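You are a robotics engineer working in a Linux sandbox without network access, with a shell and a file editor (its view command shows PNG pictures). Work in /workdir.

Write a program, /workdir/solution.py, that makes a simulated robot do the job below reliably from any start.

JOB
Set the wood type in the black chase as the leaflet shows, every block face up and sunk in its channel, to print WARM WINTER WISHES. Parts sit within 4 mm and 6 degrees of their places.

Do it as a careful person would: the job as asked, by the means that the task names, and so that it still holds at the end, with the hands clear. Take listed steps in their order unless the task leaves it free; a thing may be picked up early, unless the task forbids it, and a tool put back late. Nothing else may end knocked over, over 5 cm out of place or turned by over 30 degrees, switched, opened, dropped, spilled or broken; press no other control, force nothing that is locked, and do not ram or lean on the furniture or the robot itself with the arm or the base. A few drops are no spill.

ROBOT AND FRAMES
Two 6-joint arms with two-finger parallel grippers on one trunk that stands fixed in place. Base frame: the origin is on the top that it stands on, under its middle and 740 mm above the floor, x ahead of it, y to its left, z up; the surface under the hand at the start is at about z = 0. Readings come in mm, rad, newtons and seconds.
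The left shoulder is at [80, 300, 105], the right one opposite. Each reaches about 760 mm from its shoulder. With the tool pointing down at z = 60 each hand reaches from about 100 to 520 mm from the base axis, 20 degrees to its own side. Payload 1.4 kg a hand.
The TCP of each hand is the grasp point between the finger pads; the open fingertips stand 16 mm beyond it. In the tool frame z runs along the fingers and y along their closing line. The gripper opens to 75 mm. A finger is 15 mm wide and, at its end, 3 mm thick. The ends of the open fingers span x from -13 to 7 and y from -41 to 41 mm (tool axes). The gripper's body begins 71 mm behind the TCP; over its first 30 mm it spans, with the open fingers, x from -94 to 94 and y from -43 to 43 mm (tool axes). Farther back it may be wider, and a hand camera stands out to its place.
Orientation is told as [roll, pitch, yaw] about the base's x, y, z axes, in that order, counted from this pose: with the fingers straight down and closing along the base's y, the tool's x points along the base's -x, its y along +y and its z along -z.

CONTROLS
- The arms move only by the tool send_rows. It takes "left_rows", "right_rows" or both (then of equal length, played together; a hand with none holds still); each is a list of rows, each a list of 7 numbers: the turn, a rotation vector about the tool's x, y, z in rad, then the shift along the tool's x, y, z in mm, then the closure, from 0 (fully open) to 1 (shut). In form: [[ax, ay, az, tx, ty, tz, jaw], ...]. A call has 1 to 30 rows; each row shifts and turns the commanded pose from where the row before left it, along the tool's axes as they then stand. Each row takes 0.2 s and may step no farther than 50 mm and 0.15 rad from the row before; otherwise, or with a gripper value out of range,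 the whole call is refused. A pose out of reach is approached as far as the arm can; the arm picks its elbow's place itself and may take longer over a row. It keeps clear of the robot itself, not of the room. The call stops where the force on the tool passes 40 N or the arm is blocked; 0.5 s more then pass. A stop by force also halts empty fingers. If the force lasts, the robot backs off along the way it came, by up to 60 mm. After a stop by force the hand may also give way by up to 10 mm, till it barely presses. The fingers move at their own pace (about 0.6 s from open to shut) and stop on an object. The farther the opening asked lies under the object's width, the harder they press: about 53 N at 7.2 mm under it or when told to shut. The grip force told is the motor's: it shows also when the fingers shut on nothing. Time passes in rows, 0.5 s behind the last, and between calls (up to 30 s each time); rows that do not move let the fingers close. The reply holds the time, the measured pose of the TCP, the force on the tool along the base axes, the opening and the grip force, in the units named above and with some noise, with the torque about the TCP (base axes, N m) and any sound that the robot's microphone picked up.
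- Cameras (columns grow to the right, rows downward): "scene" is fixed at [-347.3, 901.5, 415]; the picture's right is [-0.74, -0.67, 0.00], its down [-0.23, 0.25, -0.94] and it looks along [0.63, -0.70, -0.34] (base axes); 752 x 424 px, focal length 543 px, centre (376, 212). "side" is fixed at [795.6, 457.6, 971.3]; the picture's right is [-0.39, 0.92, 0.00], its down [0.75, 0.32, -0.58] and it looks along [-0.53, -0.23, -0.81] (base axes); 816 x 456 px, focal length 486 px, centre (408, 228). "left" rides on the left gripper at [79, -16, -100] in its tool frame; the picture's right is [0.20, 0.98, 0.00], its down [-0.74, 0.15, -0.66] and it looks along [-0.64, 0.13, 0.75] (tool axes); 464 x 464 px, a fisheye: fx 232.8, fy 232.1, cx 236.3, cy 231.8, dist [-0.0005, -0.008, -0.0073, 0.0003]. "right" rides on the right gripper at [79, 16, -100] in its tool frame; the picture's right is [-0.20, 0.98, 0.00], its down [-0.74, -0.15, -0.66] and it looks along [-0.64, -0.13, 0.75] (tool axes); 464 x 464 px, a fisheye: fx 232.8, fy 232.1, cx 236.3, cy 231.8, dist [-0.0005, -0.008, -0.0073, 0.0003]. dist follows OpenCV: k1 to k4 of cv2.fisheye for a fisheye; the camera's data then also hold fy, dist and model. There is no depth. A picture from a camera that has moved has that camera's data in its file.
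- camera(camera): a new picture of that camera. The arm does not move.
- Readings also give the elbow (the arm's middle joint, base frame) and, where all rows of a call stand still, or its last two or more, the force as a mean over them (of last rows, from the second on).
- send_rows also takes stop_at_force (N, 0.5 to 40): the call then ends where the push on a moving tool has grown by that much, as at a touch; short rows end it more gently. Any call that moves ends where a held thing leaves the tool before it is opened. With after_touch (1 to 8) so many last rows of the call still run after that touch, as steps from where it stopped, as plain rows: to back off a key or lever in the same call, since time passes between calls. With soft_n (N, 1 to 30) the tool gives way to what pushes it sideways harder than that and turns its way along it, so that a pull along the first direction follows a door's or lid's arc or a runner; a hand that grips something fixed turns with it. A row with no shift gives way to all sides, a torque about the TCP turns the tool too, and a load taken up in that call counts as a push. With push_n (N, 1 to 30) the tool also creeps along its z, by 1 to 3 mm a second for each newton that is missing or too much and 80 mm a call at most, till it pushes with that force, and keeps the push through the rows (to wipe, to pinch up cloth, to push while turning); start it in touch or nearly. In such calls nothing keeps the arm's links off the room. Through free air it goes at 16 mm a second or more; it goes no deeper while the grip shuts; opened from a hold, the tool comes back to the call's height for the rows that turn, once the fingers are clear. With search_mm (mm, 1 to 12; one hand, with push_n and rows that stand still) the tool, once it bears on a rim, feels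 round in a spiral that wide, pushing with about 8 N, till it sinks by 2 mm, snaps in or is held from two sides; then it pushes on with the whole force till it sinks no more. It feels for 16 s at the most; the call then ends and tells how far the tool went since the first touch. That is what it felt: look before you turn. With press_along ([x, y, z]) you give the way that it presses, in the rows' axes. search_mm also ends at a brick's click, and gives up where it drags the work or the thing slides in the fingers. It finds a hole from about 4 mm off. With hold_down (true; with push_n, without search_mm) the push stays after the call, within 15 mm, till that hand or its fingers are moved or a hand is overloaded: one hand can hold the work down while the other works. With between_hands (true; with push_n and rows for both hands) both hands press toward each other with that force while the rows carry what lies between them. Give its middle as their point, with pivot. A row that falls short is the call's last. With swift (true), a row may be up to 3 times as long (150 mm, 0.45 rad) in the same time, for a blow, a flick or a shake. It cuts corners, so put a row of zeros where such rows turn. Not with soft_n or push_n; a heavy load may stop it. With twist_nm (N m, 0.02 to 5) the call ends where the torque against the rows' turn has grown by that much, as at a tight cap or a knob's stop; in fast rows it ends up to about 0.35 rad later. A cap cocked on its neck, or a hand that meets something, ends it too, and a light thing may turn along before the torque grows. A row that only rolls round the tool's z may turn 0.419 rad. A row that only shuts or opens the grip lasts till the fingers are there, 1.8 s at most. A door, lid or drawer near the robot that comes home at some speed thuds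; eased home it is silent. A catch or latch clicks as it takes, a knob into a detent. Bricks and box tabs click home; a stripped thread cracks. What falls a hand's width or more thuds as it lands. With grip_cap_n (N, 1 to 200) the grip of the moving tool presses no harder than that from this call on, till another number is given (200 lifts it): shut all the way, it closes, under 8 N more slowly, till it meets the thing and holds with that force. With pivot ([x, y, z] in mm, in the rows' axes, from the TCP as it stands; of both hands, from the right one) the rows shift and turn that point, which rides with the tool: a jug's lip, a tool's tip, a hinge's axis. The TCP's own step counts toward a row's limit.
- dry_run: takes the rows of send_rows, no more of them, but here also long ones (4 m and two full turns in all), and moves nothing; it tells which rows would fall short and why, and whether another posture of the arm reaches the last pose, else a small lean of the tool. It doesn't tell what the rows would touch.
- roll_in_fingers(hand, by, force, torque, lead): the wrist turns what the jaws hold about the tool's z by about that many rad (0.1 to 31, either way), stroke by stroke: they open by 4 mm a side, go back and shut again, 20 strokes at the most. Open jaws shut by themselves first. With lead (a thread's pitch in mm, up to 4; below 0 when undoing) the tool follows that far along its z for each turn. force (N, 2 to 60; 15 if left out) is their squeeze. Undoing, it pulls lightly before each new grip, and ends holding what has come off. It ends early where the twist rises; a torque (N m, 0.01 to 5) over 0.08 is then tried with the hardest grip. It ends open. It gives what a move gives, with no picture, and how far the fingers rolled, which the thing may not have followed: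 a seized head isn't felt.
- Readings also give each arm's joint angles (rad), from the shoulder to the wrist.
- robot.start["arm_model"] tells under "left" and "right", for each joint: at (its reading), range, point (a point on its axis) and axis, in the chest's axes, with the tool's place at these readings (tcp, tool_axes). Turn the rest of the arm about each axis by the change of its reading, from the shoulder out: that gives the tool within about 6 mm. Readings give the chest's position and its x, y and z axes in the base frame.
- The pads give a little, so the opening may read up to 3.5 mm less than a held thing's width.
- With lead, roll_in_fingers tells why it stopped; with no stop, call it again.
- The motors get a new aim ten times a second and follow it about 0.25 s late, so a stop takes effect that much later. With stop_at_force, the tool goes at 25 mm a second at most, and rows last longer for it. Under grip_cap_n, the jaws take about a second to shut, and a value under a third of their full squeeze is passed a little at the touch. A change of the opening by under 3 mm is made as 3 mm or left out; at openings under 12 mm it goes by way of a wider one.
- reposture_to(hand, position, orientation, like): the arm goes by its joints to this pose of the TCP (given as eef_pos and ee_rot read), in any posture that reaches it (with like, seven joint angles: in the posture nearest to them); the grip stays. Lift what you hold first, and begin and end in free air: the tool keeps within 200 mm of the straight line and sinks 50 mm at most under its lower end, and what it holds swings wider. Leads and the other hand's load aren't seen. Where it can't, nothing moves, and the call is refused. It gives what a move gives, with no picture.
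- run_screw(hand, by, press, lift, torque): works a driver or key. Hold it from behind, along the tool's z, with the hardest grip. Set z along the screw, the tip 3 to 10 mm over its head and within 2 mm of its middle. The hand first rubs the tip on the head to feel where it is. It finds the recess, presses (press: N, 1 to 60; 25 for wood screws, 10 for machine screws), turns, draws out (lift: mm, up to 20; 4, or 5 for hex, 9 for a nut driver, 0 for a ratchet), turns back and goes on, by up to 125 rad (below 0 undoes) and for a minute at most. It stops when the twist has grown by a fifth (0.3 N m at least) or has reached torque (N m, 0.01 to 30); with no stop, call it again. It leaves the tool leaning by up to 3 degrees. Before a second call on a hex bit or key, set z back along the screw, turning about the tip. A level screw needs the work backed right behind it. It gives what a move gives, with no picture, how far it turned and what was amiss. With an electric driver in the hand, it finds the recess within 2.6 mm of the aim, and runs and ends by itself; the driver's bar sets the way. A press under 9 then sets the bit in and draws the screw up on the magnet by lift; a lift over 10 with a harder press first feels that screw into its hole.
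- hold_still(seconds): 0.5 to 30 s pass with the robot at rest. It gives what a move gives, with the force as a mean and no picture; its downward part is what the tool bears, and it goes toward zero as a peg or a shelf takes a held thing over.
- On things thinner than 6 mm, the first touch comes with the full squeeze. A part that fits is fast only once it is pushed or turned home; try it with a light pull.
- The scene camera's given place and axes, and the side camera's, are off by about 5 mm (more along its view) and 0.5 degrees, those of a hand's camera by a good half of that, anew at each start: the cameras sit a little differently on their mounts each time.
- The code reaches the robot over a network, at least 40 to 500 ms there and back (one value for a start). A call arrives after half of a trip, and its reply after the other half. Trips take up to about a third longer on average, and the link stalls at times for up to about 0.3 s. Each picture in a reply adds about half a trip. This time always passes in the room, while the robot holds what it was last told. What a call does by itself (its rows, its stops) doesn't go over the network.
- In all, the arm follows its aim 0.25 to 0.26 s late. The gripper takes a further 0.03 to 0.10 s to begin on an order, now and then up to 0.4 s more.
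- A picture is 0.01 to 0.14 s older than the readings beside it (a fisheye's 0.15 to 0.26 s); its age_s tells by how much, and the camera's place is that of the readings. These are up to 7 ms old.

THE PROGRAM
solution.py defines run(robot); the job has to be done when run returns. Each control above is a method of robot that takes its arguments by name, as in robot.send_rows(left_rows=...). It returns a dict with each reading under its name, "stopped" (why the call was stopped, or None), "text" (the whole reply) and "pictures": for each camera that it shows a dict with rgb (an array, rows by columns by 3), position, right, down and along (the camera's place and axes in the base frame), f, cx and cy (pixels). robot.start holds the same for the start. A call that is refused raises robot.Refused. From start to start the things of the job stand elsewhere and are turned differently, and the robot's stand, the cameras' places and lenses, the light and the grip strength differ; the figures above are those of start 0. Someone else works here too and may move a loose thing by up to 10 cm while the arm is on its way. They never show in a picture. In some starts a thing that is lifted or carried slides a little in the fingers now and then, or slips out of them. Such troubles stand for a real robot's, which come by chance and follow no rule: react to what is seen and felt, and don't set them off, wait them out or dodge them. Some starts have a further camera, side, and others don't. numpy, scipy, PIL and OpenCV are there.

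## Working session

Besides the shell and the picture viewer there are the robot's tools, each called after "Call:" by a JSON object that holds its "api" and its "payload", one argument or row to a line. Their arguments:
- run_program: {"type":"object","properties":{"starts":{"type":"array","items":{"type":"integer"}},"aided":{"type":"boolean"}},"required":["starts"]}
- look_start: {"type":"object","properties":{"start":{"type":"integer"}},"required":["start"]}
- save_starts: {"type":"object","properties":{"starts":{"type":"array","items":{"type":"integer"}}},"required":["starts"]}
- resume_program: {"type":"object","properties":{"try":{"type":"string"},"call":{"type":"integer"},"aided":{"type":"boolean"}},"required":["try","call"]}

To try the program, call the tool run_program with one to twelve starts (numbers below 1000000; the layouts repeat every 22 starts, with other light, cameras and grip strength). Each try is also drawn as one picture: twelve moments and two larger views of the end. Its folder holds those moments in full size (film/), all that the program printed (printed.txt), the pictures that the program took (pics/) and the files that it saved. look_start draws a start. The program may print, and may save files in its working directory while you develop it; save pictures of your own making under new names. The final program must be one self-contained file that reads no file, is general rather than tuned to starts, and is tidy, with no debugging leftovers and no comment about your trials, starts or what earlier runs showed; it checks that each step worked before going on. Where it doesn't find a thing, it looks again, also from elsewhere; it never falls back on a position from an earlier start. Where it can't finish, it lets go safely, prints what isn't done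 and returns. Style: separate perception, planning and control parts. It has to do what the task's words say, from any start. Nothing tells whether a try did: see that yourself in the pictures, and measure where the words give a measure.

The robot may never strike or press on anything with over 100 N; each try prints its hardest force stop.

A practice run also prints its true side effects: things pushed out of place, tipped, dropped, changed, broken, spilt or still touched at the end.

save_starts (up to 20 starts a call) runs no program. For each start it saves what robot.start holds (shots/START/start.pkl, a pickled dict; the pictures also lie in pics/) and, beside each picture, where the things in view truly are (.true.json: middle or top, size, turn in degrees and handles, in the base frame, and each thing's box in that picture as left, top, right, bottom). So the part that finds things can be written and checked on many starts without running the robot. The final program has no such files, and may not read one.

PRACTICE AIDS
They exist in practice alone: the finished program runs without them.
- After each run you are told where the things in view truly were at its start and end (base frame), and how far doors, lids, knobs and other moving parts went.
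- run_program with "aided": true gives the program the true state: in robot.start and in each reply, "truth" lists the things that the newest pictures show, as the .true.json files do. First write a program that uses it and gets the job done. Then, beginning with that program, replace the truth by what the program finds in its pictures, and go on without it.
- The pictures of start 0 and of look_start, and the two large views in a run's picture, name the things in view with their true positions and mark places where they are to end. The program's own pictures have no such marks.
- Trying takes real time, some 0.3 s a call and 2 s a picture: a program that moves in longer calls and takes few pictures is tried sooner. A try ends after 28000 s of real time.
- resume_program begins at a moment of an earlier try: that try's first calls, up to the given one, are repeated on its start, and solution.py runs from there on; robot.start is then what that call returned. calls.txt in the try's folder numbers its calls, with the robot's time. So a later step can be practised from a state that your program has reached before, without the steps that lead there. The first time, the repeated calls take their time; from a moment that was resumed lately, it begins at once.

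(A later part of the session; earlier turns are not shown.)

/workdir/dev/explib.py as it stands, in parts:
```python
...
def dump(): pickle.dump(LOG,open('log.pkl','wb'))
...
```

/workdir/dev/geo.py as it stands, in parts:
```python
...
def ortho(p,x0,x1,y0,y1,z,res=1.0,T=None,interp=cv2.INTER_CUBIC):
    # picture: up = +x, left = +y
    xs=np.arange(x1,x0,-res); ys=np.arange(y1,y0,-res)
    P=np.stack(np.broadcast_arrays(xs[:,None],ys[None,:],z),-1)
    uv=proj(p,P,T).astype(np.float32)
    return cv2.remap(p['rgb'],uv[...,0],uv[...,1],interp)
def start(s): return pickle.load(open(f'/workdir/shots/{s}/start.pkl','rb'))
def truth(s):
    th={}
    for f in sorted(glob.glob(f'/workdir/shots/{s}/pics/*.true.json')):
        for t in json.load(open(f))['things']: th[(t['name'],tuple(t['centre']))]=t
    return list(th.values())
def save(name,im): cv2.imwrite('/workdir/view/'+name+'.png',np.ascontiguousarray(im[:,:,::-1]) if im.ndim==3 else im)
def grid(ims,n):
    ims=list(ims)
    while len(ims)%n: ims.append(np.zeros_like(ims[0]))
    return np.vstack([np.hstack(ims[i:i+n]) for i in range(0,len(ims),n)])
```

```bash
cd /workdir; cat dev/chasefit.py; cat dev/glyphs0.py; cat dev/blockfit.py
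```

```text
from geo import *
from kin import *
from scipy.optimize import least_squares
from scipy import ndimage as ndi
def se3(v):
    T=np.eye(4); T[:3,:3]=Rot.from_rotvec(v[3:6]).as_matrix(); T[:3,3]=v[:3]; return T
def vec(T): return np.r_[T[:3,3],Rot.from_matrix(T[:3,:3]).as_rotvec()]
inv=np.linalg.inv
D0=dict(X=127.,Y=109.,xi=115.,yi=97.,r1=18.,r2=38.,r3=75.,r4=95.,hr=14.,hf=14.,fl=1.,red=35.,s2=91.,s3=86.,hs=13.,rx0=116.,rx1=126.)
def boxes(d):
    B=[(-d['X'],-d['xi'],-d['Y'],d['Y'],d['hf']),(d['xi'],d['X'],-d['Y'],d['Y'],d['hf']),(-d['X'],d['X'],-d['Y'],-d['yi'],d['hf']),(-d['X'],d['X'],d['yi'],d['Y'],d['hf'])]
    for a,b in((d['r1'],d['r2']),(d['r3'],d['r4']),(-d['r2'],-d['r1']),(-d['r4'],-d['r3'])): B.append((a,b,-d['yi'],d['yi'],d['hr']))
    for s in(1,-1):
        B.append((-d['r1'],d['r1'],*sorted((s*d['s2'],s*d['yi'])),d['hs'])); B.append((-d['r3'],-d['r2'],*sorted((s*d['s3'],s*d['yi'])),d['hs']))
    B=np.array(B); return np.c_[B[:,0],B[:,2],np.zeros(len(B))],np.c_[B[:,1],B[:,3],B[:,4]]
def edges(d,full=True):
    # point, outward normal, tangent, kind
    P=[];N=[];Tn=[];K=[]
    def seg(a,b,n,k,m):
        a=np.array(a,float);b=np.array(b,float)
        for t in (np.arange(m)+0.5)/m: P.append(a+(b-a)*t);N.append(n);Tn.append((b-a)/np.linalg.norm(b-a));K.append(k)
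    for a,b in((d['r1'],d['r2']),(d['r3'],d['r4']),(-d['r2'],-d['r1']),(-d['r4'],-d['r3'])):
        seg((a,-82,d['hr']),(a,82,d['hr']),(-1,0,0),'rail',24); seg((b,-82,d['hr']),(b,82,d['hr']),(1,0,0),'rail',24)
        if full:
            seg((a,-80,d['fl']),(a,80,d['fl']),(-1,0,0),'foot',12); seg((b,-80,d['fl']),(b,80,d['fl']),(1,0,0),'foot',12)
        for s in(1,-1): seg((a+3,s*d['yi'],d['hr']),(b-3,s*d['yi'],d['hr']),(0,s,0),'end',5)
    for s in(1,-1):
        seg((-d['rx1']+2,s*d['red'],d['hf']),(-d['rx0']-2,s*d['red'],d['hf']),(0,s,0),'red',3)
    seg((-d['rx1'],-30,d['hf']),(-d['rx1'],30,d['hf']),(-1,0,0),'red',8); seg((-d['rx0'],-30,d['hf']),(-d['rx0'],30,d['hf']),(1,0,0),'red',8)
    if full:
      for s in(1,-1):
        for z,k in((d['hf'],'out'),(0,'outfoot')):
            seg((s*d['X'],-100,z),(s*d['X'],-42,z),(s,0,0),k,8);seg((s*d['X'],42,z),(s*d['X'],100,z),(s,0,0),k,8); seg((-115,s*d['Y'],z),(115,s*d['Y'],z),(0,s,0),k,24)
        for z,k in((d['hf'],'in'),(d['fl'],'infoot')):
            seg((s*d['xi'],-85,z),(s*d['xi'],-42,z),(-s,0,0),k,8);seg((s*d['xi'],42,z),(s*d['xi'],85,z),(-s,0,0),k,8)
            seg((d['r2']+5,s*d['yi'],z),(d['r3']-5,s*d['yi'],z),(0,-s,0),k,6)
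        for z,k in((d['hs'],'sp'),(d['fl'],'spfoot')):
            seg((-d['r1']+5,s*d['s2'],z),(d['r1']-5,s*d['s2'],z),(0,-s,0),k,6);seg((-d['r3']+5,s*d['s3'],z),(-d['r2']-5,s*d['s3'],z),(0,-s,0),k,6)
    return np.array(P),np.array(N,float),np.array(Tn),np.array(K)
def hidden(P,c,lo,hi):
    dd=(c-P)[:,None]; dd=np.where(np.abs(dd)<1e-9,1e-9,dd)
    t0=(lo[None]+0.05-P[:,None])/dd; t1=(hi[None]-0.05-P[:,None])/dd
    a=np.minimum(t0,t1).max(-1); b=np.maximum(t0,t1).min(-1)
    return ((a<b)&(b>0)).any(1)
def measure(p,T,d,rng,mask,full=True):
    P,N,Tn,K=edges(d,full); c=T[:3,3]; lo,hi=boxes(d)
    facing=((c-P)*N).sum(1)>0
    vis=~hidden(P+N*0.3+[0,0,.3],c,lo,hi)
    uv=proj(p,P,T); t=proj(p,P+Tn,T)-uv; t/=np.linalg.norm(t,axis=1)[:,None]; n=np.c_[-t[:,1],t[:,0]]
    isfoot=np.char.endswith(K,'foot')
    o=proj(p,P+N,T)-uv; n*=np.sign((o*n).sum(1))[:,None]
    hgt=np.abs(((proj(p,P+[0,0,12],T)-uv)*n).sum(1))
    vis&=~(isfoot&(~facing|(hgt<2*rng+1)))
    vis&=~(~isfoot&facing&(hgt<4)&~np.isin(K,['red','end']))
    vis&=~(np.isin(K,['out'])&facing)
    s=np.arange(-rng-1,rng+1.01,0.5)
    q=uv[:,None,None]+n[:,None,None]*s[None,:,None,None]+t[:,None,None]*np.array([-1,0,1])[None,None,:,None]
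    q=q.astype(np.float32).reshape(len(P),-1,2)
    img=(p['rgb']/255.).astype(np.float32)**GAMMA
    pr=cv2.remap(img,q[...,0],q[...,1],cv2.INTER_CUBIC).reshape(len(P),len(s),3,3).mean(2)
    m=cv2.remap(mask,q[...,0],q[...,1],cv2.INTER_NEAREST).min(1)>0
    g=pr[:,2:]-pr[:,:-2]; s=s[1:-1]; lum=g.sum(-1)/3; warm=g[...,0]-g[...,2]; red=g[...,0]-g[...,1]
    sc=np.zeros(g.shape[:2])
    for k in set(K):
        i=K==k
        if k=='rail': sc[i]=np.where(facing[i,None],-lum[i],-warm[i])
        elif k=='end': sc[i]=-warm[i]
        elif k=='red': sc[i]=-red[i]
        elif k in('in','sp'): sc[i]=np.where(facing[i,None],-lum[i],lum[i])
        else: sc[i]=lum[i]
    sc=ndi.gaussian_filter1d(sc,1,axis=1)
    j=sc.argmax(1); ok=vis&m&(j>0)&(j<len(s)-1); j=np.clip(j,1,len(s)-2); r=np.arange(len(P))
    a,b,c_=sc[r,j-1],sc[r,j],sc[r,j+1]; off=s[j]+0.5*0.5*(a-c_)/np.minimum(a-2*b+c_,-1e-9)
    ok&=b>0.015
    ok&=(((P-c)@T[:3,2])/np.linalg.norm(P-c,axis=1)>0.55)
    return np.where(ok)[0],(uv+n*off[:,None])[ok],n[ok]
GAMMA=1.0
def fit(p,T,d,mask,ranges=(14,9,6,4,3),full=False):
    for rng in ranges:
        f=full and rng<5
        i,uv,n=measure(p,T,d,rng,mask,f); P=edges(d,f)[0][i]
        if len(i)<20: return None,0,9
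        def res(v): return np.r_[((proj(p,P,T@se3(v))-uv)*n).sum(1),v[:3]/15,v[3:]/0.07]
        r=least_squares(res,np.zeros(6),loss='cauchy',f_scale=rng/6,x_scale=[1,1,1,.005,.005,.005])
        T=T@se3(r.x)
    e=r.fun[:-6]; return T,(np.abs(e)<0.8).sum(),np.median(np.abs(e))
def coarse(p,T,d,mask):
    best=(-1e9,)
    q=dict(p); f=p['rgb'].astype(np.float32); w=np.clip(((f[...,0]-f[...,2])/(f.sum(-1)+30)-0.05)*8,0,1)*(f[...,0]>90)-0.3
    rd=np.clip(((f[...,0]-f[...,1])/(f.sum(-1)+30)-0.1)*8,0,1)
    q['rgb']=np.dstack([w,rd,rd]).astype(np.float32)*(mask[...,None]>0)
    for yaw in np.radians(np.arange(-6,6.1,2)):
        T2=se3([0,0,0,0,0,yaw])@T
        o=ortho(q,-180,180,-170,170,14,2,T2,cv2.INTER_LINEAR)
        xs=np.arange(130,-130,-2.)[:,None]; ys=np.arange(110,-110,-2.)[None]
        ax=np.abs(xs); tw=((((ax>d['r1'])&(ax<d['r2']))|((ax>d['r3'])&(ax<d['r4'])))&(np.abs(ys)<d['yi']))-0.3
        tr=((xs<-d['rx0'])&(xs>-d['rx1'])&(np.abs(ys)<35))*3.
        c=cv2.matchTemplate(o[...,0].copy(),tw.astype(np.float32),cv2.TM_CCORR)+cv2.matchTemplate(o[...,1].copy(),tr.astype(np.float32),cv2.TM_CCORR)
        i,j=np.unravel_index(c.argmax(),c.shape)
        if c.max()>best[0]: best=(c.max(),se3([-(50-2*i),-(60-2*j),0,0,0,0])@T2)
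    return best[1]
def hand_mask(pics):
    a=np.array([p['rgb'].mean(-1) for p in pics]); m=(np.percentile(a,85,axis=0)>0.72*np.median(a[:,100:180,180:280].reshape(len(a),-1).mean(1)))
    m=ndi.binary_opening(m,iterations=2); m=ndi.binary_erosion(m,iterations=4); m[335:]=0
    return m.astype(np.uint8)
import numpy as np
def mir(h): h=list(h); return h+[(-x,y) for x,y in h[::-1] if x]
G={
'*':[[(0,15.5),(2.3,3.7),(10,0),(2.3,-3.7),(0,-15.5),(-2.3,-3.7),(-10,0),(-2.3,3.7)]],
'W':[mir([(5,15.5),(8,-1),(9.6,9.5),(8.6,9.5),(8.6,15.5),(21.3,15.5),(21.3,9.5),(19.6,9.5),(14.1,-15.5),(3.7,-15.5),(0,1.5)])],
'A':[[(-6.3,15.5),(6.3,15.5),(12.4,-9.5),(13.9,-9.5),(13.9,-15.5),(1.4,-15.5),(1.4,-9.5),(3.4,-9.5),(2.8,-6),(-2.2,-6),(-2.6,-9.5),(-0.6,-9.5),(-0.6,-15.5),(-13.9,-15.5),(-13.9,-9.5),(-12.6,-9.5)],[(0.5,7),(2.1,-1.5),(-1.2,-1.5)]],
'M':[[(-19.8,15.5),(-4.6,15.5),(-0.3,4.5),(3.8,15.5),(19.8,15.5),(19.8,9.5),(18,9.5),(18,-9.5),(19.8,-9.5),(19.8,-15.5),(8.2,-15.5),(8.2,-9.5),(9.8,-9.5),(9.5,4),(3.2,-15.5),(-1.7,-15.5),(-7.8,4),(-8,-9.5),(-6.4,-9.5),(-6.4,-15.5),(-19.8,-15.5),(-19.8,-9.5),(-18,-9.5),(-18,9.5),(-19.8,9.5)]],
'I':[mir([(7.1,15.5),(7.1,9.5),(5.2,9.5),(5.2,-9.5),(7.1,-9.5),(7.1,-15.5)])],
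'N':[[(-16.2,15.5),(-4.6,15.5),(-4.6,9.5),(-6.2,9.5),(-6.2,0.5),(3.4,15.5),(16.2,15.5),(16.2,9.5),(14.3,9.5),(14.3,-9.5),(16.2,-9.5),(16.2,-15.5),(4.6,-15.5),(4.6,-9.5),(6.2,-9.5),(6.2,1.5),(-4.4,-15.5),(-14.4,-15.5),(-14.4,9.5),(-16.2,9.5)]],
'T':[mir([(13.5,15.5),(13.5,5.8),(7.4,5.8),(7.1,9),(5.1,9),(5.1,-9.5),(7.3,-9.5),(7.3,-15.5)])],
'E':[[(-12.2,15.5),(12.2,15.5),(12.2,9.5),(10.2,9.5),(10.2,-9.5),(12.2,-9.5),(12.2,-15.5),(-12.2,-15.5),(-12.2,-2.6),(-4.4,-2.6),(-4,-8.5),(0.2,-8.5),(0.2,-2.4),(-3,-2),(-3,2.8),(0.2,3.2),(0.2,8.5),(-4,8.5),(-4.4,3.6),(-12.2,3.6)]],
'R':[[(13.8,15.5),(13.8,9.5),(12,9.5),(12,-9.5),(13.8,-9.5),(13.8,-15.5),(-0.2,-15.5),(-0.2,-9.5),(1.6,-9.5),(1.6,-3),(-0.8,-3),(-2,-4.8),(-2,-15.5),(-13.8,-15.5),(-13.8,-9.5),(-12,-9.5),(-11.3,-3.5),(-8.8,-1),(-11.2,2),(-12,6),(-11.4,10),(-9.4,13.2),(-6,15),(-3,15.5)],[(1.6,8.6),(1.6,2.6),(-1,2.8),(-2,4.5),(-2,7),(-1,8.4)]],
'H':[mir([(2.5,2.7),(2.5,9.5),(0.7,9.5),(0.7,15.5),(14.6,15.5),(14.6,9.5),(12.6,9.5),(12.6,-9.5),(14.6,-9.5),(14.6,-15.5),(0.7,-15.5),(0.7,-9.5),(2.5,-9.5),(2.5,-3.2)])],
'S':[[(-10.5,13.5),(-5.4,15.1),(1,15.5),(6.2,14.4),(9.3,12.3),(11.5,8),(11.6,3.3),(10,0.4),(8,-1.6),(0.6,-5.6),(-0.4,-7),(1.6,-7.5),(3.3,-5.6),(9.9,-6.1),(9.9,-13.1),(4.4,-15.1),(-1,-15.4),(-6.7,-14.1),(-10.2,-10.6),(-11.1,-6.6),(-11,-3.4),(-10,-0.5),(-7.4,2.2),(-0.6,5.8),(0.3,7.4),(-1.4,7.9),(-3.3,5.7),(-10.5,6.4)]],
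'=':[[(k*16.8-7.2,0),(k*16.8,6.6),(k*16.8+7.2,0),(k*16.8,-6.6)] for k in range(-5,6)],
}
G={k:[np.array(c,float) for c in v] for k,v in G.items()}
WID={'*':22,'W':44,'A':30,'M':41,'I':16,'N':34,'T':29,'E':26,'R':29,'H':31,'S':25,'=':190}
from chasefit import *
from glyphs0 import G,WID
def dense(c,step=9):
    out=[]
    for a,b in zip(c,np.roll(c,-1,0)):
        n=int(np.linalg.norm(b-a)/step)+1; out.append(a+(b-a)*(np.arange(n)/n)[:,None])
    return np.vstack(out)
class Shape:
    def __init__(s,name,width,outl,relief=2.5,depth=None):
        s.name=name; d=depth or (17 if name=='=' else 34); s.half=np.array([width/2,d/2]); s.outl=outl; s.relief=relief
        w,d=s.half; z=-relief
        top=np.array([(w,d,z),(-w,d,z),(-w,-d,z),(w,-d,z)]); low=top*[1,1,0]+[0,0,-23]
        s.corners=np.vstack([top,low])
        s.faces=[(1+i%2,np.array(n),dense(np.array([top[i],top[(i+1)%4],low[(i+1)%4],low[i]]))) for i,n in enumerate([(0,1,0),(-1,0,0),(0,-1,0),(1,0,0)])]
        s.faces+=[(6,np.array((0,0,-1)),dense(low)),(3,np.array((0,0,1)),dense(top))]
        s.glyph=[dense(np.c_[c,np.zeros(len(c))]) for c in outl]
        s.ink={'*':(.75,.3,.33),'=':(.2,.45,.32)}.get(name,(.27,.26,.26))
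SS=4
ONEHOT=np.eye(8,dtype=np.uint8)*255
def render(p,sh,M,roi):
    x0,y0,w,h=roi; lab=np.zeros((h*SS,w*SS),np.uint8); R,t=M[:3,:3],M[:3,3]; eye=-R.T@t
    px=lambda P:np.int32(np.round((((proj_c(p,P@R.T+t)-[x0,y0]+.5)*SS-.5)*8)))
    for k,n,poly in sh.faces:
        if n@(eye-poly[0])>0: cv2.fillPoly(lab,[px(poly)],k,8,3)
    if eye[2]>0:
        hi=[px(c) for c in sh.glyph]; lo=[px(c-[0,0,sh.relief]) for c in sh.glyph]
        for f in(0,.25,.5,.75): cv2.fillPoly(lab,[np.int32(a+(b-a)*f) for a,b in zip(lo,hi)],4,8,3)
        cv2.fillPoly(lab,hi,5,8,3)
    return np.dstack([cv2.resize(cv2.LUT(cv2.merge([lab]*4),np.pad(ONEHOT[:,k:k+4],((0,248),(0,0)))[None]),(w,h),interpolation=cv2.INTER_AREA) for k in(0,4)]).astype(np.float32)[...,:7]/255
def blur(a,s): return cv2.GaussianBlur(a,(0,0),s) if s>0 else a
def roi_of(p,sh,M,m):
    P=np.vstack([f[2] for f in sh.faces]); uv=proj_c(p,P@M[:3,:3].T+M[:3,3]); a=np.clip(np.floor(uv.min(0)-m),0,463).astype(int); b=np.clip(np.ceil(uv.max(0)+m),0,464).astype(int)
    return (a[0],a[1],b[0]-a[0],b[1]-a[1])
PSF=0.7; GAM=1.0
def fit_block(p,mask,sh,M0,sig,levels=(2.5,2.5,1.5,1.5,.7,.7,0,0),full=False):
    M=M0; 
    pal=np.array([(.45,.47,.49),(.36,.28,.16),(.36,.28,.16),(.85,.78,.62),np.array(sh.ink)*.5,sh.ink,(.6,.5,.3)])**GAM
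    for lev in levels:
        roi=x0,y0,w,h=roi_of(p,sh,M,4+2*lev)
        if min(w,h)<8: return None
        img=blur((p['rgb'][y0:y0+h,x0:x0+w]/np.float32(255))**GAM,lev); raw=render(p,sh,M,roi); cov=blur(raw,np.hypot(PSF,lev))
        use=(cov[...,0]<.98)&(blur(mask[y0:y0+h,x0:x0+w].astype(np.float32),lev)>.9)
        if use.sum()<60: return None
        A=cov[use]; I=img[use]; wt=np.ones(len(A))
        for _ in range(2):
            Aw=A*wt[:,None]; col=np.linalg.solve(Aw.T@A+np.eye(7)*2,Aw.T@I+2*pal)
            r=A@col-I; con=np.linalg.norm(col[3]-col[5]); wt=1/(1+(r*r).sum(1)/(0.15*con)**2)
        syn=(cov@col).astype(np.float32); gy,gx=[g[use] for g in np.gradient(syn,axis=(0,1))]
        v,u=np.nonzero(use); R,t=M[:3,:3],M[:3,3]; eye=-R.T@t; d=ray_c(p,np.c_[u+x0,v+y0])@R
        lo=np.r_[-sh.half,-23]; hi=np.r_[sh.half,-1]; d=np.where(np.abs(d)<1e-6,1e-6,d)
        tt=np.minimum((lo-eye)/d,(hi-eye)/d).max(1); P=np.clip(eye+d*tt[:,None],lo,hi); Pc=P@R.T+t
        uv=proj_c(p,Pc); D=np.stack([(proj_c(p,Pc+R[:,k]*.01)-uv)/.01 for k in range(3)],-1)
        F=np.concatenate([D,np.cross(P[:,None],D)],-1)
        J=-(gx[:,:,None]*F[:,None,0]+gy[:,:,None]*F[:,None,1]).reshape(-1,6); W=np.repeat(wt,3)/(0.15*con)**2/(3+8*lev*lev)
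        H=J.T@(J*W[:,None]); e=vec(inv(M0)@M); Pi=1/np.array(sig)**2
        step=-np.linalg.solve(H+np.diag(Pi),J.T@(W*r.ravel())+Pi*e)
        Mp=M; M=M@se3(step)
    cost=np.sqrt((r*r).sum(1).mean())/con
    if full: return dict(M=Mp,cost=cost,roi=roi,use=use,col=col,img=img,syn=syn,wt=wt,J=J,W=W,r=r,con=con,H=H,Mn=M)
    return M,cost
```

```bash
cd /workdir; cat dev/f2.py; echo ------; cat dev/g1.py; echo -----; cat dev/g3.py; echo ----; tail -50 solution.py; ls runs/*/ | head -80
```

```text
from chasefit import *
np.set_printoptions(linewidth=200,suppress=True,precision=2)
good,d,masks=pickle.load(open('fit12.pkl','rb'))
R0=np.diag([-1.,1,-1])
def Tof(p,rpy): T=np.eye(4);T[:3,:3]=Rot.from_euler('xyz',rpy).as_matrix()@R0;T[:3,3]=p; return T
X={}
for h in SIDE:
    xs=[vec(inv(Tof(o['last'][h+'_eef_pos'],o['last'][h+'_ee_rot']))@cam_T(o['p'])) for o in good if o['h']==h]
    X[h]=se3(np.mean(xs,0)); print(h,np.mean(xs,0).round(4).tolist(),np.std(xs,0).round(4).tolist())
def frames(h,a):
    s=SIDE[h]; R=Rz(a[0]); p0=np.array([60,300.*s,105]); p1=p0+R@[20,0,0]
    p2=p1+R@Ry(a[1])@[0,0,UPPER]; p3=p2+R@Ry(a[1]+a[2]-BEND)@[0,0,FORE]
    R4=R@Ry(a[1]+a[2]+a[3]); p4=p3+R4@[0,0,WRIST]; R6=R4@Rx(-a[4])@Rz(a[5])
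    return [p0,p1,p2,p3,p4,p4],[R[:,2],R[:,1],R[:,1],R[:,1],-R4[:,0],R6[:,2]],[((p1+p2)/2,1.5,1),((p2+p3)/2,1.0,2),(p3,0.45,3),(p4,0.4,4),(p4+R6@[8,0,70],0.7,5)]
def grav(h,a):
    P,A,M=frames(h,a)
    return np.array([sum(np.cross(c-P[j],[0,0,-9.81*m])@A[j] for c,m,k in M if k>=j)/1000 for j in range(6)])
for o in good:
    h=o['h']; o['q']=ik(h,cam_T(o['p'])@inv(X[h])); o['g']=grav(h,o['q'])
    T=np.eye(4);T[:3,:3]=o['cmd_R'];T[:3,3]=o['cmd_p']; o['lag']=ik(h,T)-o['q']
print('lag (mrad)'); print((np.array([o['lag'] for o in good[:12]])*1000).round(1))
print('grav',np.array([o['g'] for o in good]).mean(0),np.array([o['g'] for o in good]).std(0))
def run(feat,name,show=False):
    nf=len(feat(good[0]))
    def res(x,raw=False):
        C=se3([340+x[0],20+x[1],x[2],0,0,x[3]]); sc=1+x[4]; r=[]
        for o in good:
            h=o['h']; y=x[5:].reshape(2,-1)[int(h=='right')]
            T=fk(h,o['q']+(y[6:].reshape(nf,6)*feat(o)).sum(0))@X[h]@se3(y[:6])
            M=o['T'].copy(); M[:3,3]*=sc; E=vec(inv(C@M)@T); r.append(np.r_[E[:3],np.degrees(E[3:])])
        r=np.array(r)
        if raw: return r
        y=x[5:].reshape(2,-1)
        return np.r_[(r/[.3,.3,.3,.1,.1,.1]).ravel(),y[:,:3].ravel()/3,y[:,3:6].ravel()/.006,y[:,6:].ravel()/0.05]
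    x=least_squares(res,np.zeros(5+2*(6+6*nf)),loss='soft_l1',x_scale='jac',max_nfev=15).x; r=res(x,True)
    print(name,'rms',r.std(0),'mad',np.median(np.abs(r),0),'chase',x[:3],np.degrees(x[3]).round(2),'scale',round(1+x[4],4))
    for y in x[5:].reshape(2,-1): print('  cam',y[:3],np.degrees(y[3:6])); print('  ',str(np.degrees(y[6:].reshape(nf,6))).replace('\n',''))
one=np.ones(6)
if __name__=='__main__':
    run(lambda o:[one],'offset')
    run(lambda o:[one,o['g']],'offset+grav')
    run(lambda o:[one,o['g'],np.sign(o['lag'])],'offset+grav+lag')
    run(lambda o:[one,o['g'],np.sign(o['lag']),np.tanh(o['g']/0.02)*[0,0,0,1,1,1],o['q']],'offset+grav+lag+signg+gain')
------
from f2 import *
# calibrate with fixed scale and the chase standing on the table
SC=0.9806
def res(x):
    C=se3([340+x[0],20+x[1],14-11.28*SC,0,0,0]); r=[]
    for o in good:
        h=o['h']; y=x[2:].reshape(2,-1)[int(h=='right')]
        T=fk(h,o['q']+y[6:])@X[h]@se3(y[:6]); M=o['T'].copy(); M[:3,3]*=SC; E=vec(inv(C@M)@T); r.append(np.r_[E[:3],np.degrees(E[3:])])
    y=x[2:].reshape(2,-1)
    return np.r_[(np.array(r)/[.3,.3,.3,.1,.1,.1]).ravel(),y[:,:3].ravel()/3,y[:,3:6].ravel()/.006,y[:,6:].ravel()/0.05]
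r=least_squares(res,np.zeros(26),loss='soft_l1',x_scale='jac',max_nfev=15); x=r.x
print(x[:2],x[2:].reshape(2,-1)[:,:3],np.degrees(x[2:].reshape(2,-1)[:,3:]),(r.fun[:480].reshape(-1,6)*[.3,.3,.3,.1,.1,.1]).std(0))
V=[]
for run in('005','007'):
    for l in pickle.load(open(f'/workdir/runs/{run}_start12/log.pkl','rb')):
        for h,p in l['pics'].items():
            y=x[2:].reshape(2,-1)[int(h=='right')]
            V.append(dict(h=h,p=p,T=fk(h,ik(h,cam_T(p)@inv(X[h]))+y[6:])@X[h]@se3(y[:6]),run=run))
pickle.dump((V,masks),open('views12.pkl','wb'))
B=[(t['name'].replace('letter ','').replace(' block','').replace('diamond ',''),*t['centre'][:2],t['yaw']) for t in truth(12)]+[('h',323,274,90),('s',390,257,90),('e',298,-210,0),('s',430,-125,0)]
ims=[]
for n,bx,by,yaw in B:
    c=np.array([bx,by,23.]); cand=[]
    for v in V:
        d=v['T'][:3,3]-c; uv=proj(v['p'],c,v['T'])
        if 20<uv[1]<300 and np.hypot(*(uv-232))<215 and masks[v['h']][int(uv[1]),int(np.clip(uv[0],0,463))]: cand.append((np.hypot(*d[:2])+0.3*d[2],len(cand),v))
    cand.sort()
    for _,_,v in cand[:2]:
        im=ortho(v['p'],-30,30,-30,30,23,0.25,inv(se3([bx,by,0,0,0,np.radians(yaw+90)]))@v['T'])
        cv2.putText(im,f'{n} {_:.0f}',(3,15),0,.5,(255,255,0)); cv2.line(im,(120,115),(120,125),(0,255,0)); cv2.line(im,(115,120),(125,120),(0,255,0)); ims.append(im)
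save('a',grid(ims,8))
-----
from blockfit import *
import time
V,masks=pickle.load(open('views12.pkl','rb'))
B=[({'star':'*','diamond border':'='}.get(t['name'][:-6],t['name'][7].upper()),*t['centre'][:2],t['yaw']) for t in truth(12)]+[('H',324,268,90),('S',391,255,-8),('E',293,-212,-50),('S',421,-125,14)]
SH={k:Shape(k,WID[k],G[k]) for k in G}
obs=[]; t0=time.time()
for bi,(n,bx,by,yaw) in enumerate(B):
    Wb=se3([bx,by,23,0,0,np.radians(yaw)])
    for vi,v in enumerate(V):
        d=v['T'][:3,3]-Wb[:3,3]; uv=proj(v['p'],Wb[:3,3],v['T'])
        if not(25<uv[1]<300 and np.hypot(*(uv-232))<205 and masks[v['h']][int(uv[1]),int(uv[0])] and d[2]/np.linalg.norm(d)>0.6 and np.linalg.norm(d)<300): continue
        M0=inv(v['T'])@Wb
        f=fit_block(v['p'],masks[v['h']],SH[n],M0,[10,10,5,.03,.03,.2],levels=(5,5,3,3,2.5,2.5,1.5,1.5,.7,.7,0,0,0),full=True)
        if f: obs.append(dict(b=bi,n=n,v=vi,M=f['Mn'],cost=f['cost'],frac=f['use'].sum(),dist=np.linalg.norm(d),f=f))
print(len(obs),time.time()-t0)
for bi,b in enumerate(B):
    c=[o['cost'] for o in obs if o['b']==bi]
    if c: print(b[0],len(c),np.percentile(c,[10,50,90]).round(3),end='; ')
ims=[]
for n in G:
    o=min((o for o in obs if o['n']==n and o['cost']<.25),key=lambda o:o['dist'],default=None)
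    if o is None: continue
    f=o['f']; a=np.hstack([f['img'],f['syn'],.5+(f['img']-f['syn'])*2*f['use'][...,None]]); ims.append((cv2.resize(a,(630,210),interpolation=cv2.INTER_NEAREST).clip(0,1)*255).astype(np.uint8))
save('a',grid(ims,3))
for o in obs: o.pop('f')
pickle.dump((obs,B),open('obs12.pkl','wb'))
----
    a=ik(h,T)
    return a is not None and (a>LO+0.05).all() and (a<HI-0.05).all()
def jgo(a,T1,still=3,tag='go',jaw=None,zmin=None):
    h=a.h; q0,q1=ik(h,Tof(a.p,a.R)),ik(h,T1); rows=[]; z0=a.p[2]
    if jaw is not None: a.jaw=jaw
    m=int(np.abs(q1-q0).max()/0.3)+1
    for k in range(1,m+1):
        T=fk(h,q0+(q1-q0)*k/m); T[2,3]=z0+(T1[2,3]-z0)*k/m
        if zmin and k<m: T[2,3]=max(T[2,3],zmin)
        rows+=a.rows(T[:3,3],T[:3,:3],step=40,rs=0.14)
    rows+=[[0]*6+[a.jaw]]*still
    for i in range(0,len(rows),30): rd=a.r.send_rows(**{h+'_rows':rows[i:i+30]})
    a.note(rd,tag); return rd
def qread(a): return ik(a.h,Tof(a.last[a.h+'_eef_pos'],rot_of(a.last[a.h+'_ee_rot'])))
def run(robot):
    arms={h:A(robot,h) for h in('left','right')}
    rng=np.random.default_rng(0)
    try:
        for h,a in arms.items(): a.repo([250,SIDE[h]*330,140],[0,0,0])
        a=arms['left']
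        T=Tof([340,20,70],rot_of([0,0,-1.57])); jgo(a,T); q0=ik('left',T)
        for var,(n,amp0,dw) in enumerate([(16,0.035,0),(10,0.03,0),(8,0.022,1),(12,0.02,1),(20,0.03,0)]):
          for rep in range(6):
            jgo(a,fk('left',q0+rng.normal(size=6)*0.03),still=0)
            rows=[]
            for k,amp in enumerate(np.linspace(amp0,0,n)):
                T=fk('left',q0+np.array([.6,.6,-.7,1,1,1])*amp*(-1)**k); rows+=a.rows(T[:3,3],T[:3,:3],step=50,rs=0.15)
                if k<n-1: rows+=[[0]*7]*dw
            a.note(robot.send_rows(left_rows=rows[:30]),'dither%d'%var)
        # close views of blocks
        for t in robot.start['truth']+[dict(centre=c,name='x',yaw=0) for c in EXTRA]:
            c=np.array(t['centre']); h='left' if c[1]>20 else 'right'; a=arms[h]; n=0
            other=arms['right' if h=='left' else 'left']
            if abs(other.p[1])<250 or other.p[2]<120: jgo(other,Tof([250,SIDE[other.h]*330,140],rot_of([0,0,0])),zmin=90)
            if c[0]>480 or False: continue
            for tr in range(200):
                R=rot_of([0,0,np.arctan2(c[1]-300*SIDE[h],c[0]-60)+rng.uniform(-1.2,1.2)])
                T=Tof(np.array([c[0],c[1],52])-R@[[75,40,10][n],0,0],R)
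                if okT(h,T) and T[0,3]<(440 if abs(T[1,3])<330 else 500) and abs(T[1,3])<440 and np.hypot(T[0,3],T[1,3])>135:
                    jgo(a,T,zmin=70); a.pic('block'); n+=1
                    if n==3: break
        L,R=arms['left'],arms['right']
        for h,a in arms.items(): jgo(a,Tof([250,SIDE[h]*330,140],rot_of([0,0,0])),zmin=90)
        jgo(R,Tof([330,-100,70],rot_of([0,0,0])),jaw=0.5)
        jgo(L,Tof([330,0,130],rot_of([0,-0.9,-1.1]))); L.pic('finger')
        jgo(R,Tof([330,-100,70],rot_of([0,0,0])),jaw=1); L.pic('finger')
        jgo(R,Tof([330,-100,70],rot_of([0,0,0.45])),jaw=1); L.pic('finger')
        jgo(R,Tof([330,-100,70],rot_of([0,0,1.9])),jaw=0.5); L.pic('finger')
    finally: dump()
EXTRA=[[376,155,12],[323,274,12],[390,257,12],[298,-210,12],[430,-125,12]]
runs/002_start1/:
pics

runs/003_start3/:
film
film.png
log.pkl
pics
printed.txt
solution.py

runs/004_start3/:
calls.txt
film
film.png
log.pkl
pics
printed.txt
solution.py

runs/005_start12/:
calls.txt
film
film.png
log.pkl
out.txt
pics
printed.txt
solution.py

runs/006_start12/:
calls.txt
film
film.png
log.pkl
out.txt
pics
printed.txt
solution.py

runs/007_start12/:
calls.txt
film
film.png
log.pkl
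out.txt
pics
printed.txt
solution.py
```

View /workdir/start0/pics/000_side.png

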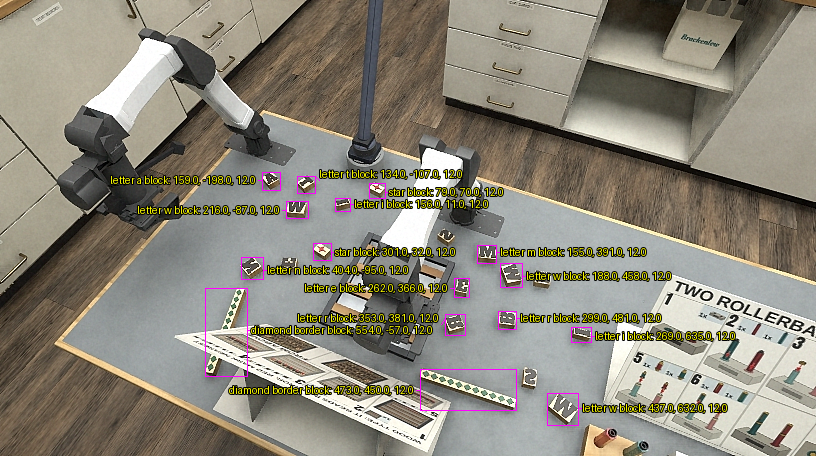

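View /workdir/start0/pics/000_left.png

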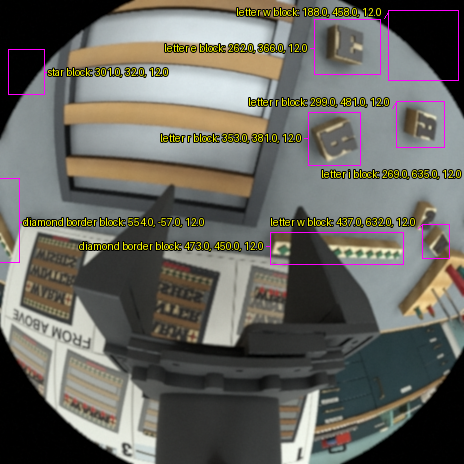

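```bash
cd /workdir/dev; cat > h1.py <<'E'
from geo import *
ims=[]
for s in range(20):
    st=start(s); t=truth(s)
    ch=[a for a in t if 'block' not in a['name']]
    print(s,[ (k,np.round(p['position']).astype(int).tolist(),p['rgb'].shape[:2],round(p['f'])) for k,p in st['pictures'].items() if k in('scene','side')],[(a['name'],a['centre']) for a in ch],np.round(st['left_eef_pos']),np.round(st['right_eef_pos']))
E
python3 h1.py; cat ../shots/0/pics/000_side.true.json | head -c 600
```

```text
0 [('scene', [-347, 902, 415], (424, 752), 543), ('side', [796, 458, 971], (456, 816), 486)] [] [399. 295. 104.] [ 397. -295.  128.]
1 [('scene', [-279, -1494, 427], (424, 752), 582), ('side', [792, 768, 1186], (456, 816), 599)] [] [398. 294. 116.] [ 398. -295.  120.]
2 [('scene', [443, -983, 336], (424, 752), 582), ('side', [-429, -893, 1561], (456, 816), 626)] [] [398. 295. 116.] [ 398. -294.  121.]
3 [('scene', [-651, -1129, 562], (424, 752), 582), ('side', [-26, 415, 990], (456, 816), 542)] [] [399. 294. 114.] [ 260. -475.  120.]
4 [('scene', [-521, -954, 540], (424, 752), 582), ('side', [-123, 707, 1224], (456, 816), 626)] [] [399. 295. 116.] [ 398. -294.  121.]
5 [('scene', [-358, -636, 578], (424, 752), 582), ('side', [-558, -985, 1345], (456, 816), 626)] [] [398. 294. 112.] [ 401. -294.  120.]
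6 [('scene', [-332, -535, 558], (424, 752), 582), ('side', [864, 345, 892], (456, 816), 434)] [] [398. 299. 116.] [ 396. -295.  124.]
7 [('scene', [-955, -992, 614], (424, 752), 582), ('side', [920, -93, 820], (456, 816), 479)] [] [162. 541. 112.] [ 400. -295.  120.]
8 [('scene', [-182, -1018, 353], (424, 752), 582), ('side', [728, -673, 888], (456, 816), 416)] [] [397. 295. 120.] [ 397. -295.  125.]
9 [('scene', [112, -1120, 333], (424, 752), 582), ('side', [1032, -361, 736], (456, 816), 626)] [] [397. 295. 118.] [ 398. -294.  124.]
10 [('scene', [-483, -1039, 642], (424, 752), 582), ('side', [-390, -1149, 1335], (456, 816), 626)] [] [400. 296. 114.] [ 399. -294.  121.]
11 [('scene', [-465, -820, 382], (424, 752), 582), ('side', [1008, 67, 802], (456, 816), 616)] [] [399. 295. 123.] [ 395. -295.  128.]
12 [('scene', [-283, 708, 485], (424, 752), 582), ('side', [1077, -198, 703], (456, 816), 538)] [] [399. 294. 116.] [ 398. -295.  121.]
13 [('scene', [-247, -912, 407], (424, 752), 582), ('side', [-556, -921, 1464], (456, 816), 626)] [] [397. 295. 121.] [ 395. -296.  126.]
14 [('scene', [-425, 1270, 645], (424, 752), 582), ('side', [978, 705, 1204], (456, 816), 625)] [] [392. 294. 119.] [ 399. -295.  121.]
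15 [('scene', [-63, 456, 1081], (424, 752), 444), ('side', [836, 268, 905], (456, 816), 539)] [] [400. 294. 109.] [ 399. -295.  121.]
16 [('scene', [-476, -611, 412], (424, 752), 582), ('side', [-283, 624, 881], (456, 816), 528)] [] [398. 295. 120.] [ 398. -295.  125.]
17 [('scene', [-267, 772, 584], (424, 752), 582), ('side', [-301, 719, 1196], (456, 816), 626)] [] [396. 295. 116.] [ 399. -295.  121.]
18 [('scene', [-153, -1152, 446], (424, 752), 582), ('side', [1118, 747, 982], (456, 816), 626)] [] [397. 294. 126.] [ 397. -295.  125.]
19 [('scene', [-380, 689, 354], (424, 752), 582), ('side', [-108, -605, 923], (456, 816), 522)] [] [397. 295. 122.] [ 395. -295.  127.]
{"time_s": 0.0, "things": [{"name": "diamond border block", "centre": [473.0, 450.0, 12.0], "size": [190.0, 17.0, 23.0], "yaw": 95.0, "tilt": 0, "foot_top_z": [0.0, 23.0], "box": [420, 369, 516, 410]}, {"name": "diamond border block", "centre": [554.0, -57.0, 12.0], "size": [190.0, 17.0, 23.0], "yaw": -165.0, "tilt": 0, "foot_top_z": [0.0, 23.0], "box": [205, 288, 247, 376]}, {"name": "star block", "centre": [79.0, 70.0, 12.0], "size": [22.0, 34.0, 23.0], "yaw": 171.0, "tilt": 0, "foot_top_z": [0.0, 23.0], "box": [369, 183, 385, 198]}, {"name": "letter w block", "centre": [216.0, -87.0, 12.0],
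```

```bash
cd /workdir/dev; cat > h2.py <<'E'
from geo import *
ims=[]
for s,k in((1,'side'),(2,'side'),(4,'side'),(18,'side')):
    ims.append(start(s)['pictures'][k]['rgb'])
save('a',grid(ims,2))
E
python3 h2.py
```

```text
(no output)
```

View /workdir/view/a.png

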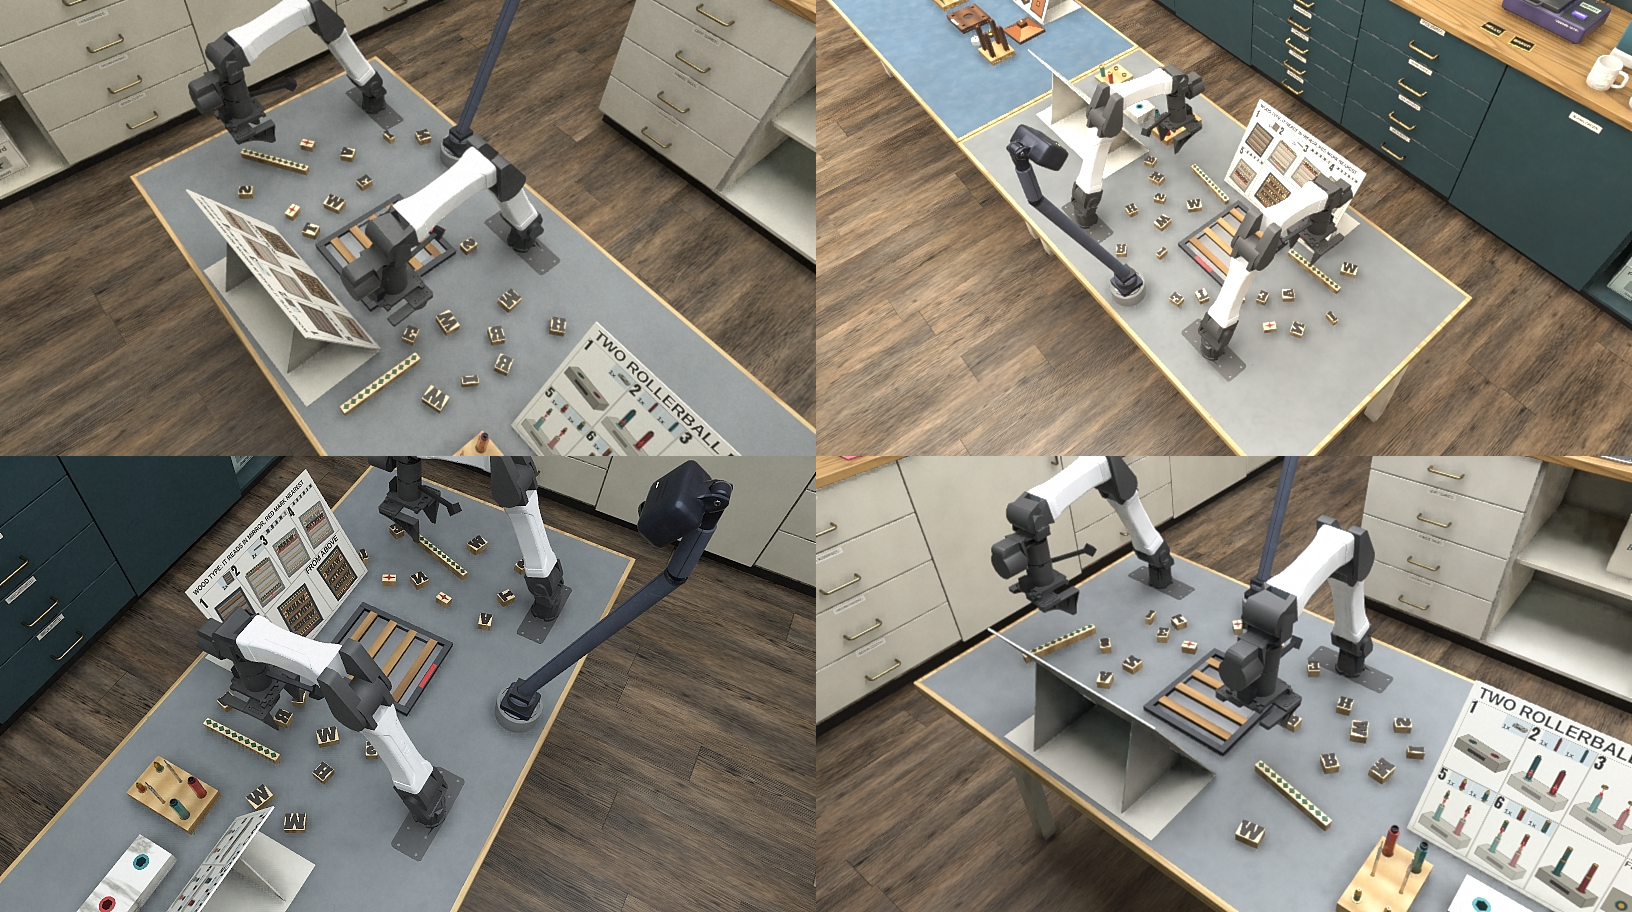

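```bash
cd /workdir/dev; cat > h3.py <<'E'
from geo import *
import pickle
C={}
ims=[]
for s in range(20):
    p=dict(start(s)['pictures']['side']); f=p['rgb'].astype(np.float32)
    w=np.clip(((f[...,0]-f[...,2])/(f.sum(-1)+30)-0.05)*8,0,1)*(f[...,0]>90)
    dark=(f.max(-1)<85).astype(np.float32)
    q=dict(p); q['rgb']=np.dstack([w,dark,dark]).astype(np.float32)
    o=ortho(q,180,500,-420,420,14,2,None,cv2.INTER_LINEAR)
    xs=np.arange(140,-140,-2.)[:,None]; ys=np.arange(126,-126,-2.)[None]; ax=np.abs(xs); ay=np.abs(ys)
    tw=((((ax>17.75)&(ax<37.75))|((ax>73.25)&(ax<93.25)))&(ay<96.6))*1.; tw-=tw.mean()
    td=((ax<126.75)&(ay<111.6)&((ax>111.75)|(ay>96.6)))*1.; td-=td.mean()
    c=cv2.matchTemplate(o[...,0].copy(),tw.astype(np.float32),cv2.TM_CCORR)+.5*cv2.matchTemplate(o[...,1].copy(),td.astype(np.float32),cv2.TM_CCORR)
    i,j=np.unravel_index(c.argmax(),c.shape); C[s]=(500-2*i-140,420-2*j-126); print(s,C[s],int(c.max()),end='; ')
    cx,cy=C[s]
    ims.append(ortho(p,cx-400,cx+400,cy-650,cy+950,0,4))
pickle.dump(C,open('chase_xy.pkl','wb'))
save('a',grid(ims,4))
E
python3 h3.py
```

```text
0 (np.int64(342), np.int64(220)) 726; 1 (np.int64(336), np.int64(108)) 733; 2 (np.int64(338), np.int64(-82)) 1590; 3 (np.int64(342), np.int64(-186)) 3417; 4 (np.int64(342), np.int64(12)) 1955; 5 (np.int64(346), np.int64(110)) 2805; 6 (np.int64(338), np.int64(220)) 1604; 7 (np.int64(330), np.int64(220)) 2861; 8 (np.int64(334), np.int64(-192)) 418; 9 (np.int64(340), np.int64(-180)) 2251; 10 (np.int64(326), np.int64(30)) 1331; 11 (np.int64(338), np.int64(-82)) 2501; 12 (np.int64(328), np.int64(14)) 1871; 13 (np.int64(344), np.int64(-48)) 1407; 14 (np.int64(338), np.int64(208)) 1582; 15 (np.int64(332), np.int64(168)) 1414; 16 (np.int64(342), np.int64(122)) 1519; 17 (np.int64(340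), np.int64(12)) 2697; 18 (np.int64(330), np.int64(124)) 1607; 19 (np.int64(342), np.int64(-16)) 1933; 
```

View /workdir/view/a.png

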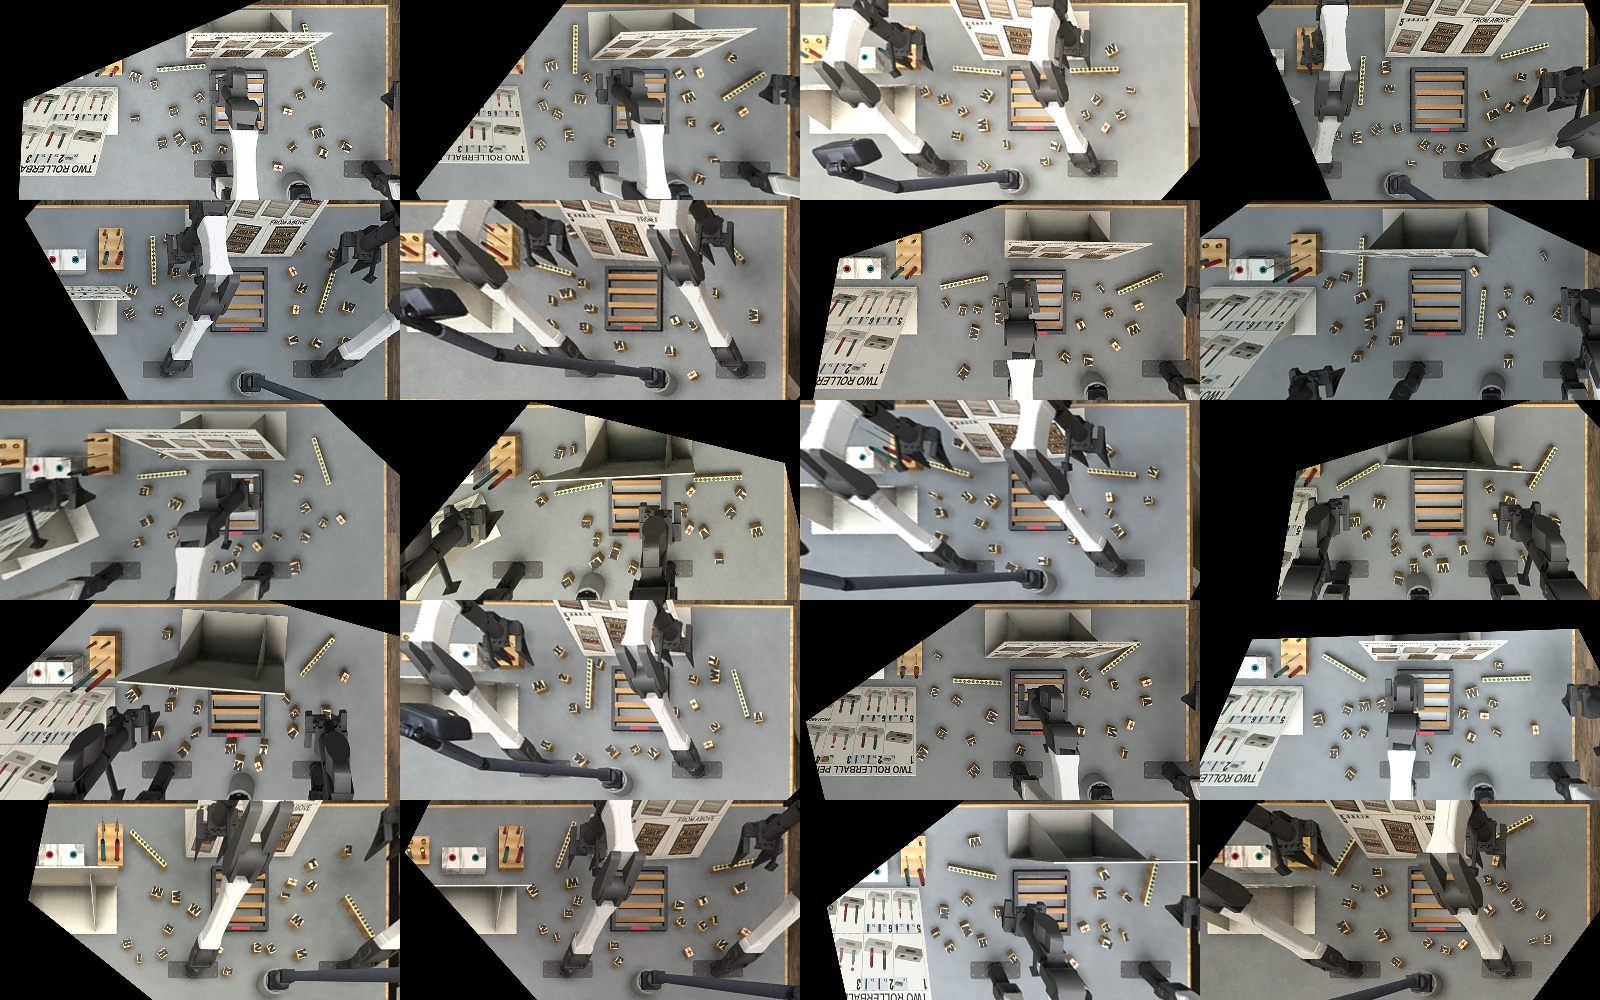

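```bash
cd /workdir/dev; cat > h4.py <<'E'
from geo import *
ims=[]
for s,k in((12,'side'),(12,'scene'),(17,'side'),(17,'scene')):
    im=start(s)['pictures'][k]['rgb']; ims.append(cv2.copyMakeBorder(im,0,456-im.shape[0],0,816-im.shape[1],0))
save('a',grid(ims,2))
E
python3 h4.py
```

```text
(no output)
```

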